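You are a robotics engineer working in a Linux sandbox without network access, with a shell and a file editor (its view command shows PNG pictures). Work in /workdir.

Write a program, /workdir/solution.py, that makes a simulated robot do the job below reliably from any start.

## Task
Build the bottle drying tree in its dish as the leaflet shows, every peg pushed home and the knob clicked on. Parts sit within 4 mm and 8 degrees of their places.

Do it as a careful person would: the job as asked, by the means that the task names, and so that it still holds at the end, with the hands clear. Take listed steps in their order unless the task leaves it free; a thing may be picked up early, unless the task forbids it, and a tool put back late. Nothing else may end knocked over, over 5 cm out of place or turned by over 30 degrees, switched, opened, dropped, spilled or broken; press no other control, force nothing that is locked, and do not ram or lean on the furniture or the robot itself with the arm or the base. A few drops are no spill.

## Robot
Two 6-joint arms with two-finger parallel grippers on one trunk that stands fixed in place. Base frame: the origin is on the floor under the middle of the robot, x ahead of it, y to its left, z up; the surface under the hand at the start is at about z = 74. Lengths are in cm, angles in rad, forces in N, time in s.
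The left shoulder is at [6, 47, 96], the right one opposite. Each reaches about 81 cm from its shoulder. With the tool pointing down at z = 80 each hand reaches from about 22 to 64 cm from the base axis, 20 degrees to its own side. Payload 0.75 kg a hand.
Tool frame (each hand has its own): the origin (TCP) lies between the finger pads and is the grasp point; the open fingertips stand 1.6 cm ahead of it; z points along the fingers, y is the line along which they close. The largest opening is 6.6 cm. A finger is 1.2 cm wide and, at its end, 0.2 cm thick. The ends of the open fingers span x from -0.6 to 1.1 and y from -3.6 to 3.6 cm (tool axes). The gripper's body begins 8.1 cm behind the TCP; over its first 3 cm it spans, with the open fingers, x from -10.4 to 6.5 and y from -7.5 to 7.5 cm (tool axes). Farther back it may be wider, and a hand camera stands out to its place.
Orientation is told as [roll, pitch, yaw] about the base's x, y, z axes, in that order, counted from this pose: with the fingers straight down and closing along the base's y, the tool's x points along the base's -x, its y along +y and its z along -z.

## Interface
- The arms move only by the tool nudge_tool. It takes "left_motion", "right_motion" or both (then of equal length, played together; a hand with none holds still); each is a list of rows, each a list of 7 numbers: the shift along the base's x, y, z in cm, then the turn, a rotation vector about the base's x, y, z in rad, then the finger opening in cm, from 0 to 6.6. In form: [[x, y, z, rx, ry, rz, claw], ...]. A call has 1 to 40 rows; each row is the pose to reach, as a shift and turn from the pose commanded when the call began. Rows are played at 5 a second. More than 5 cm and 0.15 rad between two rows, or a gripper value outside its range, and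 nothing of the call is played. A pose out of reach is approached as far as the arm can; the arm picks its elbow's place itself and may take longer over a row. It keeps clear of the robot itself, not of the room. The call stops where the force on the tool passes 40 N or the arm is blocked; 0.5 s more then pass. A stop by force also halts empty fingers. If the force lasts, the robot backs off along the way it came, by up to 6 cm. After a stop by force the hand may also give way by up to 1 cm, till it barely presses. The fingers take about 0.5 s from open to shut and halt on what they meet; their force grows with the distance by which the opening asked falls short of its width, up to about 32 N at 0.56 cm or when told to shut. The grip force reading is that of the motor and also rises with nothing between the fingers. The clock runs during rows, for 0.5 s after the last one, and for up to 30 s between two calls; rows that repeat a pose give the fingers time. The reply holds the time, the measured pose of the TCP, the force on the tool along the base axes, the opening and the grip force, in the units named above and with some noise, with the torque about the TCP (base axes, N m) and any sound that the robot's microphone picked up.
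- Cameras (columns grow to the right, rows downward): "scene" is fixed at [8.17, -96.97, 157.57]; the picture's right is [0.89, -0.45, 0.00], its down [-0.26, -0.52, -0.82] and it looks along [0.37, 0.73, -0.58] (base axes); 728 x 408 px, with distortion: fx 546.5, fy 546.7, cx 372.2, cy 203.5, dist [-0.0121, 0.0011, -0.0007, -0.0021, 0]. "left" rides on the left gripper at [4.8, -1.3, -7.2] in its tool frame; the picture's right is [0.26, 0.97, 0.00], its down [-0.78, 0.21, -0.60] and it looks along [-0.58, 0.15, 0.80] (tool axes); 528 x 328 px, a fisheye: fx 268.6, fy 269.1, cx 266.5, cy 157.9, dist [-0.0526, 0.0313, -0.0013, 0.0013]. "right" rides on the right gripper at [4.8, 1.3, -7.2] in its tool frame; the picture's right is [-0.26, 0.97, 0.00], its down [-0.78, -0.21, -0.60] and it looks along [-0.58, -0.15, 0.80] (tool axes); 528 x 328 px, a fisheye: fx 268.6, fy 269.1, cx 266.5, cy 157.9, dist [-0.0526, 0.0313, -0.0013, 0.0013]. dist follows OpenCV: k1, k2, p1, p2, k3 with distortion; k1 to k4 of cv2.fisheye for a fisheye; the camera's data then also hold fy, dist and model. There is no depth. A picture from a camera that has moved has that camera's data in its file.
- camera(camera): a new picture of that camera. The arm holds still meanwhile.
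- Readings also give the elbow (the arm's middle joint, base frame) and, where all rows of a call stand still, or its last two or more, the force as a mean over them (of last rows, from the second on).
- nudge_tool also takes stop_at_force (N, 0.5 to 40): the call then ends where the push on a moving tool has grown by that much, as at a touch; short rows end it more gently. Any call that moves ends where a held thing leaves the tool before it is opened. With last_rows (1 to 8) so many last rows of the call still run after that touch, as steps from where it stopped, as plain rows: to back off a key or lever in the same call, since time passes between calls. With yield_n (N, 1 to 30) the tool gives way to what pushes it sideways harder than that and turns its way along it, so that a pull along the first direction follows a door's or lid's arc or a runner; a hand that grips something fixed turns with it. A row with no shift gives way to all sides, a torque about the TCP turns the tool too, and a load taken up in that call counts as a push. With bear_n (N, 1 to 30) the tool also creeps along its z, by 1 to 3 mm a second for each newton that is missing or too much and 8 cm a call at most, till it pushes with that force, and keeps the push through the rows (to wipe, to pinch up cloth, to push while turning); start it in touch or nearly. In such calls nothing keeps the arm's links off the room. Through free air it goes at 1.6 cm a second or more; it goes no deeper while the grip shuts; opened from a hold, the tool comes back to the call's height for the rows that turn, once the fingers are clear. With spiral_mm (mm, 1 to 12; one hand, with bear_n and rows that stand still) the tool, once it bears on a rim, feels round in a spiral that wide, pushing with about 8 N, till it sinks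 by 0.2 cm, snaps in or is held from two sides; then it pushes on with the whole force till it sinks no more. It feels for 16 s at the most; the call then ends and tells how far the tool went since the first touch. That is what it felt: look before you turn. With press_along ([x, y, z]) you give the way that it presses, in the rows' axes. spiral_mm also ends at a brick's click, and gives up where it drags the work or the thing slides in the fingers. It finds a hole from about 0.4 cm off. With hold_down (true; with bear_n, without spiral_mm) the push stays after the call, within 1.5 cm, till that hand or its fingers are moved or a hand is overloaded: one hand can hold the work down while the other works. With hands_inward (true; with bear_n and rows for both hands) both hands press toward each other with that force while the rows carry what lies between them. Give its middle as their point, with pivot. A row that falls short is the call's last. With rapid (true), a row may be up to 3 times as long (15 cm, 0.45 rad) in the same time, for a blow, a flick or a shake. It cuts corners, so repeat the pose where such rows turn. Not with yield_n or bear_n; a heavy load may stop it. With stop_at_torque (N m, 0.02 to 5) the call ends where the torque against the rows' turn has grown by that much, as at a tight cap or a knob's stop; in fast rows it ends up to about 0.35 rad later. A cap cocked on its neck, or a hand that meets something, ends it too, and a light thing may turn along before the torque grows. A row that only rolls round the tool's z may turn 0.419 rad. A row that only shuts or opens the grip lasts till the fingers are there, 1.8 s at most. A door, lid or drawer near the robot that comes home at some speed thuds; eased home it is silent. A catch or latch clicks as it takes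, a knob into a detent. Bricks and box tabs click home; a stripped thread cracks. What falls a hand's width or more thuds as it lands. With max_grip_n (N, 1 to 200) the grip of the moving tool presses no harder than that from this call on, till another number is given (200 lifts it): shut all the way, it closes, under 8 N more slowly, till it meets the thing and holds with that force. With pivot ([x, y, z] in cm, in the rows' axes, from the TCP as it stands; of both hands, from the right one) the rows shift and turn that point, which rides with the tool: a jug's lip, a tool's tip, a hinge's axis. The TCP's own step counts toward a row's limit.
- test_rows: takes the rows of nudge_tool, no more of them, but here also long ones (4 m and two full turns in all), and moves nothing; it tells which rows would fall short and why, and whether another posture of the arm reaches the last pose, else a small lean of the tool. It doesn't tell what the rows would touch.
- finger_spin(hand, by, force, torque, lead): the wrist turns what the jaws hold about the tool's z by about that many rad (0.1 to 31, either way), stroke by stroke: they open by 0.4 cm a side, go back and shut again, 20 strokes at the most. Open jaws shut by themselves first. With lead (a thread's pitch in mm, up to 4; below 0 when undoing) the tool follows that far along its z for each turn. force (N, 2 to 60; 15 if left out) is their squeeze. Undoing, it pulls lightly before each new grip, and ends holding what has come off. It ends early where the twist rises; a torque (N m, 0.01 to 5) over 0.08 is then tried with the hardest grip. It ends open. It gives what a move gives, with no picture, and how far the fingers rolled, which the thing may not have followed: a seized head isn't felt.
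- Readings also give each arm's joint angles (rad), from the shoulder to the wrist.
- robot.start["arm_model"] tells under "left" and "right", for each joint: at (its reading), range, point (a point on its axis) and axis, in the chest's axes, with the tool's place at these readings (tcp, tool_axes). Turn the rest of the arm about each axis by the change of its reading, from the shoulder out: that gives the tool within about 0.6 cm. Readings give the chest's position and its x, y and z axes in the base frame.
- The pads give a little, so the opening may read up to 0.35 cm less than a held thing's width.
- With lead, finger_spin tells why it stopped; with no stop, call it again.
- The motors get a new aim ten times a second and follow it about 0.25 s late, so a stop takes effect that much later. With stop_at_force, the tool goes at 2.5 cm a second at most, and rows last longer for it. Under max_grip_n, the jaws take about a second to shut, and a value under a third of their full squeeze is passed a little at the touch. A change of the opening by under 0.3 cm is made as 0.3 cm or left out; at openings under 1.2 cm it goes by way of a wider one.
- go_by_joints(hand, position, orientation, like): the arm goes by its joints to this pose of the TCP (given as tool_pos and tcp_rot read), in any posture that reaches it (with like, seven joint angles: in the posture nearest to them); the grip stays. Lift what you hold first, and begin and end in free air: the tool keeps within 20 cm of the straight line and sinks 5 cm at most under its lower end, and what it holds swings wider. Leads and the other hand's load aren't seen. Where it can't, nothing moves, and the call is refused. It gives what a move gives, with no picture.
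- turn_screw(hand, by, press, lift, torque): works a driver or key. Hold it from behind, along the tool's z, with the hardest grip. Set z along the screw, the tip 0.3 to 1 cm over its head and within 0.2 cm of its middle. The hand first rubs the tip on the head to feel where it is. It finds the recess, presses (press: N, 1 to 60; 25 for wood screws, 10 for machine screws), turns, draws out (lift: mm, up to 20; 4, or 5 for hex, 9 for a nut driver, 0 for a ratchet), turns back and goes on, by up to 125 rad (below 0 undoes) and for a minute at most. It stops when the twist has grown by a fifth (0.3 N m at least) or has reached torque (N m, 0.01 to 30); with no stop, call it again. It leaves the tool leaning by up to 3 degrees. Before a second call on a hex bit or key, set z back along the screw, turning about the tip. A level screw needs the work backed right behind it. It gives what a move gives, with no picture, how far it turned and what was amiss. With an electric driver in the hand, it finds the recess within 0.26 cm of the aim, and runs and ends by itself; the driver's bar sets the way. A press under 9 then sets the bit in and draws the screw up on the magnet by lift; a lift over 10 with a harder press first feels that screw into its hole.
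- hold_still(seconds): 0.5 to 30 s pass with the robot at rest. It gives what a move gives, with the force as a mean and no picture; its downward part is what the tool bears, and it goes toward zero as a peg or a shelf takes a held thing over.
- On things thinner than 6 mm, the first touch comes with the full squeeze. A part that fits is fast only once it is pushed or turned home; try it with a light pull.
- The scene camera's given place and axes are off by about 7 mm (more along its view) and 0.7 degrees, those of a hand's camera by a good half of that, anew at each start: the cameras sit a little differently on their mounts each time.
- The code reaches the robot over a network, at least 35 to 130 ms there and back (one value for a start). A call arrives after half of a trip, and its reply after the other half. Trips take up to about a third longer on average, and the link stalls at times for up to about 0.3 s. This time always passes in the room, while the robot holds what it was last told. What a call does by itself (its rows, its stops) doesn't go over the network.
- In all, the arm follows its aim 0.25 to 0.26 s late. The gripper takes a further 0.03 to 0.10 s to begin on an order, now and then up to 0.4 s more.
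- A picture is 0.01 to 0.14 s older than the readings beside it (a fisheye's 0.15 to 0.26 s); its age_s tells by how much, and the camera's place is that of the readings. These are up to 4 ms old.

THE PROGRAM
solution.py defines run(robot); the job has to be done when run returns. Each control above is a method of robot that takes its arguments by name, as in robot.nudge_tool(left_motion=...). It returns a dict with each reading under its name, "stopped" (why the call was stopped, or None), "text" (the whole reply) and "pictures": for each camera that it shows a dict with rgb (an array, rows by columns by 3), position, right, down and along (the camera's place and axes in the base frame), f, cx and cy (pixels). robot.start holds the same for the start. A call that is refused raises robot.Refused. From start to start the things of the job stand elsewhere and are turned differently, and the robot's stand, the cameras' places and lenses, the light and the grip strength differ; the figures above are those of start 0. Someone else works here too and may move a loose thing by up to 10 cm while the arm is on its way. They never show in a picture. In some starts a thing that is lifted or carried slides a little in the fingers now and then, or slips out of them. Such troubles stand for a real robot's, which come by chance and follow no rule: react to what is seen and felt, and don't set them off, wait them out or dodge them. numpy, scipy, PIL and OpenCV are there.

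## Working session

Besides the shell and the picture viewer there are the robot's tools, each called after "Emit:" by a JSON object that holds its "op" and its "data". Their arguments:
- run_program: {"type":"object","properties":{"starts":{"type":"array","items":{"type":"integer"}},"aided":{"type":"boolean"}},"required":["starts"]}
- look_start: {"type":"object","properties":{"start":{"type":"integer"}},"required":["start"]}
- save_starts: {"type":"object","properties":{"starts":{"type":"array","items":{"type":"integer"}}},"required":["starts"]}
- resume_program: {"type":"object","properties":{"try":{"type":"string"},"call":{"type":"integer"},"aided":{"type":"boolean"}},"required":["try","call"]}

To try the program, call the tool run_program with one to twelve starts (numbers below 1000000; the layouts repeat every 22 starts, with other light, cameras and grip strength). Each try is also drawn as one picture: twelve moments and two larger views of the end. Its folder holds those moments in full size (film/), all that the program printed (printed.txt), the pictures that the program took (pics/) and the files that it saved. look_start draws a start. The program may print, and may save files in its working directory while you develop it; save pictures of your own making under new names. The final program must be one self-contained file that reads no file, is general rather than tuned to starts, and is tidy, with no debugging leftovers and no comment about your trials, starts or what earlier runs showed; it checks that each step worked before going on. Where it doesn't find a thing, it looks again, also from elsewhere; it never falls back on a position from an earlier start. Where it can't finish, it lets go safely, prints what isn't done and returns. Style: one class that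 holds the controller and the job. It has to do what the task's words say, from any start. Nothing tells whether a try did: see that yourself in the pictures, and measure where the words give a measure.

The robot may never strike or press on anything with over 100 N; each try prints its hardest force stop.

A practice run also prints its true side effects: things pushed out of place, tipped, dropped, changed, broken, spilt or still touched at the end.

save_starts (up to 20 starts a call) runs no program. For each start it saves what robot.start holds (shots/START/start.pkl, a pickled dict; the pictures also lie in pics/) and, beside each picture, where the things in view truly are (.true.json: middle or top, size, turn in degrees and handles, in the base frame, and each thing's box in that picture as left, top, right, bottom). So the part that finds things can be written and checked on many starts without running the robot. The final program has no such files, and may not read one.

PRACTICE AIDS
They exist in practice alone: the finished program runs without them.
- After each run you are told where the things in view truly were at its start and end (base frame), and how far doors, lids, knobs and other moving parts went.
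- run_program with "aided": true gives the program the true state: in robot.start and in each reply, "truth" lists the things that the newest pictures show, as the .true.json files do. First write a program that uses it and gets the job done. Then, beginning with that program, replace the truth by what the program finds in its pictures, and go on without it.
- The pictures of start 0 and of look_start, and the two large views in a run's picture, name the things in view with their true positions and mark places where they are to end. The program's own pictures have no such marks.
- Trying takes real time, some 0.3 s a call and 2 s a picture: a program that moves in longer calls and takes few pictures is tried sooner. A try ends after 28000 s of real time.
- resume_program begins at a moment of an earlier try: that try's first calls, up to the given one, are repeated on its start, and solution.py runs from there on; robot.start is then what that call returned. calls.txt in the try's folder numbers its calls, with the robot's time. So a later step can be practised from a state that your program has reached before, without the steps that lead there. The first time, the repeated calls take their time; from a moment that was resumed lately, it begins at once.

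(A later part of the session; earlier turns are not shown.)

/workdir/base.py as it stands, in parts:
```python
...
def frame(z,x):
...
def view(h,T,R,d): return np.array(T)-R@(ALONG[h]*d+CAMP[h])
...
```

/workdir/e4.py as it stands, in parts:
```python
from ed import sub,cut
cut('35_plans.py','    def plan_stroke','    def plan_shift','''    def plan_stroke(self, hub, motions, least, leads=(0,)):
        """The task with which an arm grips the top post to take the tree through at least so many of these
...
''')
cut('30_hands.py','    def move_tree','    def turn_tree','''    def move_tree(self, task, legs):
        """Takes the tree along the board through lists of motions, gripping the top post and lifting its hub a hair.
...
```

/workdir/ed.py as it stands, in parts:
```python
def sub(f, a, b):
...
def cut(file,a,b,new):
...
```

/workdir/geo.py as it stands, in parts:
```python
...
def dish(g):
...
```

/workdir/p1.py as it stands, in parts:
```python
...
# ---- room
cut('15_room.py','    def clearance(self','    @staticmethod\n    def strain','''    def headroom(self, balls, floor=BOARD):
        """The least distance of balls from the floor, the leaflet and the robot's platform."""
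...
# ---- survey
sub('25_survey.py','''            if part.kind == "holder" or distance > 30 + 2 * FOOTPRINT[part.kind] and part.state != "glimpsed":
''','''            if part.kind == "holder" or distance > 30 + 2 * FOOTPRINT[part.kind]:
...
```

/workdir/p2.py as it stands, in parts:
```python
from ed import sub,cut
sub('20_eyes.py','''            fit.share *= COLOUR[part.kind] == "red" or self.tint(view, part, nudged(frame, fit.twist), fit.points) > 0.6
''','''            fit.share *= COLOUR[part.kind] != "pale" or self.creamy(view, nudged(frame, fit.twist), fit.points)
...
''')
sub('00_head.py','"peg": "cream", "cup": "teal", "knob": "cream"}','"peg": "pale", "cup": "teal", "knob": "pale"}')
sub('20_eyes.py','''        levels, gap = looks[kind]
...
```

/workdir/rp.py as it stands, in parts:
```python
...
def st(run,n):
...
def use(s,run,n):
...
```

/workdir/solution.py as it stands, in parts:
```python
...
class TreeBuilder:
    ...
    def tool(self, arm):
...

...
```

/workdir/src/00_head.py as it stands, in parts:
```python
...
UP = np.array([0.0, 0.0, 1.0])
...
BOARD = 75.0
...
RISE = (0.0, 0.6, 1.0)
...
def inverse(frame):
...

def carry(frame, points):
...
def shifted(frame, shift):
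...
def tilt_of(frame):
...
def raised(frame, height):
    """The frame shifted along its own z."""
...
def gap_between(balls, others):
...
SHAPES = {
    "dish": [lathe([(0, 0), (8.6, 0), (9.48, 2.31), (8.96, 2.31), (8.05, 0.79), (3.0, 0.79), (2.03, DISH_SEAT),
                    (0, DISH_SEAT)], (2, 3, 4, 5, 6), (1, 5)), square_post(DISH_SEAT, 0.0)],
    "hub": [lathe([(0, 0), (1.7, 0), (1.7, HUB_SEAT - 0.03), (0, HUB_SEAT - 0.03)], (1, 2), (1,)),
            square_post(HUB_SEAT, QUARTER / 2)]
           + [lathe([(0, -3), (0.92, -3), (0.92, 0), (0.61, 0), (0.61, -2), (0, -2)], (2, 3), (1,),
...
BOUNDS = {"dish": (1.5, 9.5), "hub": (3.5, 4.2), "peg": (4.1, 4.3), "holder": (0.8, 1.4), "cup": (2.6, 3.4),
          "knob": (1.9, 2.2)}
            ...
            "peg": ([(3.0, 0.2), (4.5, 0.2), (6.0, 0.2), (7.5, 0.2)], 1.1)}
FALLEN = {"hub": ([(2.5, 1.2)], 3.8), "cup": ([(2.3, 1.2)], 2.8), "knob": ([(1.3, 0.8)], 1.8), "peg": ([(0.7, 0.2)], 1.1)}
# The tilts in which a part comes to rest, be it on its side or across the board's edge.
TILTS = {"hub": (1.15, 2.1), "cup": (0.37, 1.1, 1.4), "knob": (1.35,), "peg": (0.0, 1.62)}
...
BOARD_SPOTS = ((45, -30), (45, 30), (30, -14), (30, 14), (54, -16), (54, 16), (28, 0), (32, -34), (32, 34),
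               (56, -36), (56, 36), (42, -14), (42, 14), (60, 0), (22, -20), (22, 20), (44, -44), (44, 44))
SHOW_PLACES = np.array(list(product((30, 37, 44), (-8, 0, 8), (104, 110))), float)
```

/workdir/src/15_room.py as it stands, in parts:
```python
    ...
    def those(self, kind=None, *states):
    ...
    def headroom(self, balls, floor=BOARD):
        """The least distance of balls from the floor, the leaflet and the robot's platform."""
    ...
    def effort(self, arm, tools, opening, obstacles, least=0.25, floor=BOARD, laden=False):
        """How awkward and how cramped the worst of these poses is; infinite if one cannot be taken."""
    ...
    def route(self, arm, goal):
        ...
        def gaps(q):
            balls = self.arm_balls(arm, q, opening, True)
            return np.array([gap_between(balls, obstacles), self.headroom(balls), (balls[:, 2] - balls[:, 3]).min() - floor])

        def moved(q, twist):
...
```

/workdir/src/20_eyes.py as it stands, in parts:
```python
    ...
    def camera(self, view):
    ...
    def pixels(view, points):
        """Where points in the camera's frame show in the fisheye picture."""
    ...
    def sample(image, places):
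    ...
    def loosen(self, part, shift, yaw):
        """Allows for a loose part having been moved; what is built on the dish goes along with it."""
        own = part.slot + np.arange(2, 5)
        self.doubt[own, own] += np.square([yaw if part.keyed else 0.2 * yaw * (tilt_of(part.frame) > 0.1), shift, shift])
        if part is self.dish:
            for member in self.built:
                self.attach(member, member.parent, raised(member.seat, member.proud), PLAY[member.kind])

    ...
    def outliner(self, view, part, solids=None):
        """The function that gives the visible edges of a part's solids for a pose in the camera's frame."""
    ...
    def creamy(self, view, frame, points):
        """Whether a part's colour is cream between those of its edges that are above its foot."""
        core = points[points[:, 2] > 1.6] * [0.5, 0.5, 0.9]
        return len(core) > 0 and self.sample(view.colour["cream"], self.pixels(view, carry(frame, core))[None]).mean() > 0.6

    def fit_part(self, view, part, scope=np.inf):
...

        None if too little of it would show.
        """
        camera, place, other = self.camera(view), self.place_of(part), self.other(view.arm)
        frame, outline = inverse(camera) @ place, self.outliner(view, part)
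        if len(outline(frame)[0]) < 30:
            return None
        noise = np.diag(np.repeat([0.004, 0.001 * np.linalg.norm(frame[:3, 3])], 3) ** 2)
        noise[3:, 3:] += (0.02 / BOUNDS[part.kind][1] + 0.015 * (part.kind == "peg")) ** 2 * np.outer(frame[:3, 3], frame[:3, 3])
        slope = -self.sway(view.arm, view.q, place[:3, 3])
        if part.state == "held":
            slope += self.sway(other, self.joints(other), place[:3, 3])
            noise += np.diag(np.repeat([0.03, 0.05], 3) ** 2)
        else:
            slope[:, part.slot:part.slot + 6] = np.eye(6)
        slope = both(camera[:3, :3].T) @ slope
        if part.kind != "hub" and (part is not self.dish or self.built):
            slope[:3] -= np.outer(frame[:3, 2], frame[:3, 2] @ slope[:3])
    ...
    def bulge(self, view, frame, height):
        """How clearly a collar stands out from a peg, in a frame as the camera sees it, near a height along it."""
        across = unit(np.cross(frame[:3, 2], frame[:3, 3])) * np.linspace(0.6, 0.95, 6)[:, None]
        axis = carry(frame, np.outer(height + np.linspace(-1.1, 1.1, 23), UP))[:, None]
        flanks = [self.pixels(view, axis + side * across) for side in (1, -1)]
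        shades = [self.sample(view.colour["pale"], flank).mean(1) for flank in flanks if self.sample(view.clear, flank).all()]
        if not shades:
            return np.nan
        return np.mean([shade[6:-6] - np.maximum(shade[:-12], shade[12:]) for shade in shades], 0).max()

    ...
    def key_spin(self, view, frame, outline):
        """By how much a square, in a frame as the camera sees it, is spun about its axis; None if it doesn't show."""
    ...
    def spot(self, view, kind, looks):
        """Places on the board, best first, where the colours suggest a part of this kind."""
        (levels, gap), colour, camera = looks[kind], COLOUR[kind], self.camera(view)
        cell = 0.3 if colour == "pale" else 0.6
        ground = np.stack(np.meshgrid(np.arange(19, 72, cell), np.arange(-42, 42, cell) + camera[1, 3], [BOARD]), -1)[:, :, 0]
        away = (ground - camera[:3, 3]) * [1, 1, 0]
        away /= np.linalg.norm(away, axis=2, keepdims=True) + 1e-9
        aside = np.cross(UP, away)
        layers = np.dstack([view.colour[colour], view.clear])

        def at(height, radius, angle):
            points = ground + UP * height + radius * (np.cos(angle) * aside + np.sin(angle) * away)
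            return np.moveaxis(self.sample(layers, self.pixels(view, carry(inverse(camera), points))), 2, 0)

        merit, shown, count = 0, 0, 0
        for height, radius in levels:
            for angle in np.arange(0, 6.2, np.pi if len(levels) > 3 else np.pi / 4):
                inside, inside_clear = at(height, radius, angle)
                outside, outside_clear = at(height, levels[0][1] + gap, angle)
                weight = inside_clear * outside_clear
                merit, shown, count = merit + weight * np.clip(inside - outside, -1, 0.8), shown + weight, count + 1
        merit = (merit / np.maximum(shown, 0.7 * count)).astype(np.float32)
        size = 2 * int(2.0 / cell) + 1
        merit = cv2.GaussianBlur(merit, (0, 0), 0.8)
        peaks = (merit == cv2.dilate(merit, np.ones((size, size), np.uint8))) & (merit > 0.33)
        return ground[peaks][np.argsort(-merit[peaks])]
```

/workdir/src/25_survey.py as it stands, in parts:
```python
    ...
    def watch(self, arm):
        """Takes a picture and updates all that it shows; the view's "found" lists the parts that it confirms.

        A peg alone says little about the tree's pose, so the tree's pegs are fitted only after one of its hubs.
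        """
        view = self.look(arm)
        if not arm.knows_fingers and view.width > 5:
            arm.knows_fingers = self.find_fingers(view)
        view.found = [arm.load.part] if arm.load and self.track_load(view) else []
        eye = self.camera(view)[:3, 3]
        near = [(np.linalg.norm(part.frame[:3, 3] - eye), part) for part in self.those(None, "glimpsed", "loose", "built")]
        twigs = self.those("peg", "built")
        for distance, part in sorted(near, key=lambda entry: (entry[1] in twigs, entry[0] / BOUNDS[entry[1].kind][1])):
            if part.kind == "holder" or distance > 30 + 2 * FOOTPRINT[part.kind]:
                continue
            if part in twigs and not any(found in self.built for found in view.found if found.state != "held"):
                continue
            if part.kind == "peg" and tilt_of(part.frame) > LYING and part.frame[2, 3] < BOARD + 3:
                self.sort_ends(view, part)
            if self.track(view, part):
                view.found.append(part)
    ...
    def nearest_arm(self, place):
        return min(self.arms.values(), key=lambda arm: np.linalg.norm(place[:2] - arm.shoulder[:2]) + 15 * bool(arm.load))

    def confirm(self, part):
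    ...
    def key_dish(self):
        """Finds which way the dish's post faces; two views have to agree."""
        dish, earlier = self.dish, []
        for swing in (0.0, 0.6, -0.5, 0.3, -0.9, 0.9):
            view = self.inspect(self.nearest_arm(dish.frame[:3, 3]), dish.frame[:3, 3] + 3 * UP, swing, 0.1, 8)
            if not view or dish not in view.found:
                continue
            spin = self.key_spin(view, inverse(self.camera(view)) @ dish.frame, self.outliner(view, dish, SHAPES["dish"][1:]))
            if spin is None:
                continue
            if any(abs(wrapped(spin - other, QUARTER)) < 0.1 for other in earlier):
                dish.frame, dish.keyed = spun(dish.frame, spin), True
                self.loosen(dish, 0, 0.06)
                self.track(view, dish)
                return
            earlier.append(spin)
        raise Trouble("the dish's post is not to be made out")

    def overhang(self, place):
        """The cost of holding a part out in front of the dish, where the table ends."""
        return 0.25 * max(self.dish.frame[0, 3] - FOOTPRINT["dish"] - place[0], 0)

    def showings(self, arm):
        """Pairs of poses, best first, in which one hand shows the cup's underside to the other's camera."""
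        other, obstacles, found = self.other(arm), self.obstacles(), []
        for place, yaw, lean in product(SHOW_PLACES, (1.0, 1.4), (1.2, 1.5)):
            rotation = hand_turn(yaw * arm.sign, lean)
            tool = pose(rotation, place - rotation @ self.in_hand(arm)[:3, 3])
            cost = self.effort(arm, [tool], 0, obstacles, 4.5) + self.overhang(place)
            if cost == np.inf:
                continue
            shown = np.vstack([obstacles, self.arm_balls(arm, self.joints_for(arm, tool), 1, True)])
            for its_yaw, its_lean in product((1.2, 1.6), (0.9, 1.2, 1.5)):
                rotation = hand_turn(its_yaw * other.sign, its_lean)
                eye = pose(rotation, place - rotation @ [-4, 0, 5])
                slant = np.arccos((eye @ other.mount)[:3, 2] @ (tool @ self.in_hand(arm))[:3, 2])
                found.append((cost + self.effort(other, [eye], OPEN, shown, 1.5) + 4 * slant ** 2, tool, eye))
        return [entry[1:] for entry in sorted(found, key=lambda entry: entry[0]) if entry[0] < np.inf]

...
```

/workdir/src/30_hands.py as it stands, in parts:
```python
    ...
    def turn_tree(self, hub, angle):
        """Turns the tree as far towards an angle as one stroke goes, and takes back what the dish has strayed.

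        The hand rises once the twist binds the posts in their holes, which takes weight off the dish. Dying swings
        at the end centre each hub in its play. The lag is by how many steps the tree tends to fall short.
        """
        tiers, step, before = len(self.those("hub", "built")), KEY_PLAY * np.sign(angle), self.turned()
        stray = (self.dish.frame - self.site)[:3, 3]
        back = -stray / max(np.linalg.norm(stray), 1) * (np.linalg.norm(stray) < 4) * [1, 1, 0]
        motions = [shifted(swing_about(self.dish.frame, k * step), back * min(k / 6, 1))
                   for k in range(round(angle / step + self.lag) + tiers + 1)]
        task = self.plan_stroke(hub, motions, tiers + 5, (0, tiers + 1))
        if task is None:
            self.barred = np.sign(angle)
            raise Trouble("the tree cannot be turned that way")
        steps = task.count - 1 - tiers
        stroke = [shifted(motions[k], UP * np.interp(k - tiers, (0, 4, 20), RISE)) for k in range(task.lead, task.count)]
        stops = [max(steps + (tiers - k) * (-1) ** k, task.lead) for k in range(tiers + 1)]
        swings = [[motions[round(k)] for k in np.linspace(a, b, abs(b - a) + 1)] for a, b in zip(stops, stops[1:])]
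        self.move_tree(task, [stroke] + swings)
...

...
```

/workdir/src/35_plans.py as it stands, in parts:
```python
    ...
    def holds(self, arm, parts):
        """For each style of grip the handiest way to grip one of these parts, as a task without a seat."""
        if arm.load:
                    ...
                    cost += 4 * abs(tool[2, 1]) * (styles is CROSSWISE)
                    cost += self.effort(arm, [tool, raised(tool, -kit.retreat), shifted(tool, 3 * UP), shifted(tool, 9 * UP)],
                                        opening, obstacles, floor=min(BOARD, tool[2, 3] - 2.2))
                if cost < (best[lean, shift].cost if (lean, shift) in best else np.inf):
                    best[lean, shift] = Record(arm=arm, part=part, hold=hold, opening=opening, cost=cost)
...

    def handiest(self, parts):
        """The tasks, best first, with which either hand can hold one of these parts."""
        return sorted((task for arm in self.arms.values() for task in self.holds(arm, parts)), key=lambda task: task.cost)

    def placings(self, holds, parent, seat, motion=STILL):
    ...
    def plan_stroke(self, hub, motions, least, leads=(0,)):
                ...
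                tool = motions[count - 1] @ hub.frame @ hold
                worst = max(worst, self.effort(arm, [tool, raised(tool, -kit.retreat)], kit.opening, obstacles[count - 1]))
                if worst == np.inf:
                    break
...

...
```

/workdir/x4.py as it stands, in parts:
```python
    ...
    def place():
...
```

```bash
cd /workdir; cat > p3.py <<'E'
from ed import sub,cut
sub('00_head.py','product((30, 37, 44), (-8, 0, 8), (104, 110))','product((30, 37, 44), (-16, -8, 0, 8, 16), (104, 110))')
cut('25_survey.py','    def overhang','    def showings','''    def exposure(self, place):
        """The cost of holding a part up at a place; it is least over the bare board to either side of the dish."""
        ahead, aside, height = place - self.dish.frame[:3, 3]
        return 0.1 * np.hypot(ahead + 6, abs(aside) - 17) + 0.02 * height

''')
sub('25_survey.py','self.overhang(place)','self.exposure(place)')
sub('35_plans.py','self.overhang(place)','self.exposure(place)')
sub('00_head.py','''          (56, -36), (56, 36)''','''          (56, -36), (56, 36)''')
sub('00_head.py','''FALLEN = {"hub": ([(2.5, 1.2)], 3.8), "cup": ([(2.3, 1.2)], 2.8), "knob": ([(1.3, 0.8)], 1.8), "peg": ([(0.7, 0.2)], 1.1)}''',
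'''FALLEN = {"hub": ([(2.5, 1.2)], 3.8), "cup": ([(2.3, 1.2)], 2.8), "knob": ([(1.3, 0.8)], 1.8),
          "peg": ([(0.7, 0.2)], 1.1)}''')
sub('15_room.py','''            return np.array([gap_between(balls, obstacles), self.headroom(balls), (balls[:, 2] - balls[:, 3]).min() - floor])
''','''            lowest = (balls[:, 2] - balls[:, 3]).min()
            return np.array([gap_between(balls, obstacles), self.headroom(balls), lowest - floor])
''')
sub('20_eyes.py','''        own = part.slot + np.arange(2, 5)
        self.doubt[own, own] += np.square([yaw if part.keyed else 0.2 * yaw * (tilt_of(part.frame) > 0.1), shift, shift])
''','''        own, share = part.slot + np.arange(2, 5), 1 if part.keyed else 0.2 * (tilt_of(part.frame) > 0.1)
        self.doubt[own, own] += np.square([share * yaw, shift, shift])
''')
sub('20_eyes.py','''        core = points[points[:, 2] > 1.6] * [0.5, 0.5, 0.9]
        return len(core) > 0 and self.sample(view.colour["cream"], self.pixels(view, carry(frame, core))[None]).mean() > 0.6
''','''        core = self.pixels(view, carry(frame, points[points[:, 2] > 1.6] * [0.5, 0.5, 0.9]))
        return len(core) > 0 and self.sample(view.colour["cream"], core[None]).mean() > 0.6
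''')
sub('20_eyes.py','''        noise[3:, 3:] += (0.02 / BOUNDS[part.kind][1] + 0.015 * (part.kind == "peg")) ** 2 * np.outer(frame[:3, 3], frame[:3, 3])
''','''        ranging = (0.02 / BOUNDS[part.kind][1] + 0.015 * (part.kind == "peg")) * frame[:3, 3]
        noise[3:, 3:] += np.outer(ranging, ranging)
''')
sub('20_eyes.py','''        shades = [self.sample(view.colour["pale"], flank).mean(1) for flank in flanks if self.sample(view.clear, flank).all()]
''','''        shades = [self.sample(view.colour["pale"], flank).mean(1)
                  for flank in flanks if self.sample(view.clear, flank).all()]
''')
sub('20_eyes.py','''        ground = np.stack(np.meshgrid(np.arange(19, 72, cell), np.arange(-42, 42, cell) + camera[1, 3], [BOARD]), -1)[:, :, 0]
''','''        ground = np.dstack(np.meshgrid(np.arange(19, 72, cell), np.arange(-42, 42, cell) + camera[1, 3], [BOARD]))
''')
sub('25_survey.py','''        near = [(np.linalg.norm(part.frame[:3, 3] - eye), part) for part in self.those(None, "glimpsed", "loose", "built")]
''','''        near = [(np.linalg.norm(part.frame[:3, 3] - eye), part)
                for part in self.those(None, "glimpsed", "loose", "built")]
''')
sub('25_survey.py','''        return min(self.arms.values(), key=lambda arm: np.linalg.norm(place[:2] - arm.shoulder[:2]) + 15 * bool(arm.load))
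''','''        return min(self.arms.values(), key=lambda arm: np.linalg.norm((place - arm.shoulder)[:2]) + 15 * bool(arm.load))
''')
sub('25_survey.py','''            spin = self.key_spin(view, inverse(self.camera(view)) @ dish.frame, self.outliner(view, dish, SHAPES["dish"][1:]))
''','''            post = self.outliner(view, dish, SHAPES["dish"][1:])
            spin = self.key_spin(view, inverse(self.camera(view)) @ dish.frame, post)
''')
sub('30_hands.py','''        stroke = [shifted(motions[k], UP * np.interp(k - tiers, (0, 4, 20), RISE)) for k in range(task.lead, task.count)]
''','''        stroke = [shifted(motions[k], UP * np.interp(k - tiers, (0, 4, 20), RISE))
                  for k in range(task.lead, task.count)]
''')
sub('35_plans.py','''                    cost += self.effort(arm, [tool, raised(tool, -kit.retreat), shifted(tool, 3 * UP), shifted(tool, 9 * UP)],
                                        opening, obstacles, floor=min(BOARD, tool[2, 3] - 2.2))
''','''                    tools = [tool, raised(tool, -kit.retreat), shifted(tool, 3 * UP), shifted(tool, 9 * UP)]
                    cost += self.effort(arm, tools, opening, obstacles, floor=min(BOARD, tool[2, 3] - 2.2))
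''')
sub('35_plans.py','''        return sorted((task for arm in self.arms.values() for task in self.holds(arm, parts)), key=lambda task: task.cost)
''','''        tasks = [task for arm in self.arms.values() for task in self.holds(arm, parts)]
        return sorted(tasks, key=lambda task: task.cost)
''')
sub('35_plans.py','''                worst = max(worst, self.effort(arm, [tool, raised(tool, -kit.retreat)], kit.opening, obstacles[count - 1]))
''','''                tools = [tool, raised(tool, -kit.retreat)]
                worst = max(worst, self.effort(arm, tools, kit.opening, obstacles[count - 1]))
''')
E
python3 p3.py; ./build.sh x.py; python3 t4.py; awk 'length>120 {print FILENAME": "FNR": "length}' src/[0-9]*.py; python3 - <<'E'
import numpy as np
g=np.dstack(np.meshgrid(np.arange(3.),np.arange(2.),[75.])); h=np.stack(np.meshgrid(np.arange(3.),np.arange(2.),[75.]),-1)[:,:,0]; print(g.shape,(g==h).all())
E
cat > t7.py <<'E'
from rp import *
from solution import *
s=st('037_start3',525); 
for n in (527,531): s.watch(use(s,'037_start3',n))
s=st('037_start3',141+1) if os.path.exists('/workdir/runs/037_start3/st/142.pkl') else None
for n in (144,146,148): 
    try: s.watch(use(s,'037_start3',n))
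    except KeyError: pass
E
python3 t7.py | cut -c1-200
```

```text
034_start13 (37 -2) right 529 ['(30 -16 110)17', '(30 -16 110)17', '(30 -16 110)18'] 0.2
034_start15 (47 -4) right 571 ['(44 16 104)17', '(44 16 110)17', '(37 16 104)17'] 0.2
034_start16 (49 -10) right 577 ['(44 8 110)15', '(44 8 104)23', '(37 8 104)15'] 0.2
034_start17 (46 -8) right 608 ['(37 8 110)15', '(44 8 110)15', '(44 8 104)23'] 0.2
034_start18 (49 -8) right 586 ['(44 8 110)17', '(37 8 104)17', '(44 16 104)17'] 0.2
034_start19 (45 3) right 594 ['(37 -16 110)23', '(44 -16 110)23', '(37 -8 110)23'] 0.2
034_start5 (47 3) right 594 ['(44 -16 110)23', '(37 -16 110)23', '(44 16 110)23'] 0.2
034_start6 (41 -10) right 515 ['(37 8 110)16', '(37 8 110)15', '(37 8 104)15'] 0.2
037_start1 (50 8) left 604 ['(44 -8 110)17', '(44 -16 104)17', '(37 -8 104)17'] 0.2
037_start3 (48 5) right 568 ['(44 -16 110)32', '(44 -8 110)32', '(37 -16 110)32'] 0.2
037_start8 (46 -6) right 580 ['(37 8 110)15', '(44 8 110)15', '(37 16 104)15'] 0.2
037_start1 (50 8) 3 (44 -8 100) 3.1 5.6
037_start1 (50 8) 11 (44 -8 100) 2.7 6.2
037_start1 (49 7) 13 (44 -8 106) 3.2 4.6
037_start3 (48 5) 3 (44 -8 100) 3.0 4.0
037_start3 (48 5) 11 (44 -8 100) 8.0 4.2
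037_start5 (47 4) 11 (37 -8 100) 3.1 4.7
037_start8 (47 -7) 8 (37 8 106) 3.2 5.2
(2, 3, 3) True
[527]   flipped peg12 0.34
[527]   see r collar 0.34 | Xcup16 n73 sh0.00 r0.0 su0 d0.00  | knob17 n45 sh0.93 r1.0 su1 d0.02 
[531]   see r collar 0.87 | Xcup16 n53 sh0.26 r0.0 su15 d0.00 
```

```bash
cd /workdir; ls; cat build.sh; ./build.sh; wc solution.py; python3 -c "import ast;ast.parse(open('solution.py').read())"; tail -20 solution.py; grep -n "open(\|pickle\|truth" solution.py
```

```text
__pycache__
a1.py
an1.py
b2.sh
base.py
build.sh
cal1.py
cal2.py
cal3.py
cal4.pkl
cal4.py
cal5.py
cal6.py
cal7.py
cal8.py
cal9.py
d1.txt
d2.txt
dry.py
e1.py
e2.py
e3.py
e4.py
ed.py
geo.py
kin.py
layouts.py
mo.py
old
ov
ov.py
p1.py
p2.py
p3.py
ph.py
ph1.pkl
ph1.txt
ph2.pkl
ph2.txt
ph3.py
pics
rp.py
runs
shots
solution.py
src
st1.py
start0
t.py
t1.py
t2.py
t3.py
t4.py
t5.py
t6.py
t7.py
v
vis.py
x.py
x1.py
x2.py
x3.py
x4.py
x5.py
x6.py
x7.py
x8.py
x9.py
xl.py
#!/bin/bash
cd /workdir; if [ -z "$1" ]; then cat src/[0-9]*.py src/zz_run.py > solution.py; else cat src/[0-9]*.py src/dev.py "$@" > solution.py; fi; python3 -m py_compile solution.py
  2122  13131 110310 solution.py
                    self.attempt(self.set_aside, arm)
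                    self.attempt(self.withdraw)
            self.attempt(self.travel, arm, self.parking(arm))

    def build(self):
        """Works until the tree is finished, or until many moves in a row have brought it no further."""
        least = np.inf
        while self.undone(self.finished) and self.idle < 26:
            self.attempt(self.step)
            left = sum(self.undone(self.finished).values())
            least, self.idle = min(least, left), (self.idle + 1) * (left >= least)
        self.clear_hands()
        left = ", ".join(f"{count} x {kind}" for kind, count in self.undone(self.home).items())
        print(f"Not in place: {left}." if left else "The drying tree is built.")


def run(robot):
    builder = TreeBuilder(robot)
    builder.wake()
    builder.build()
```

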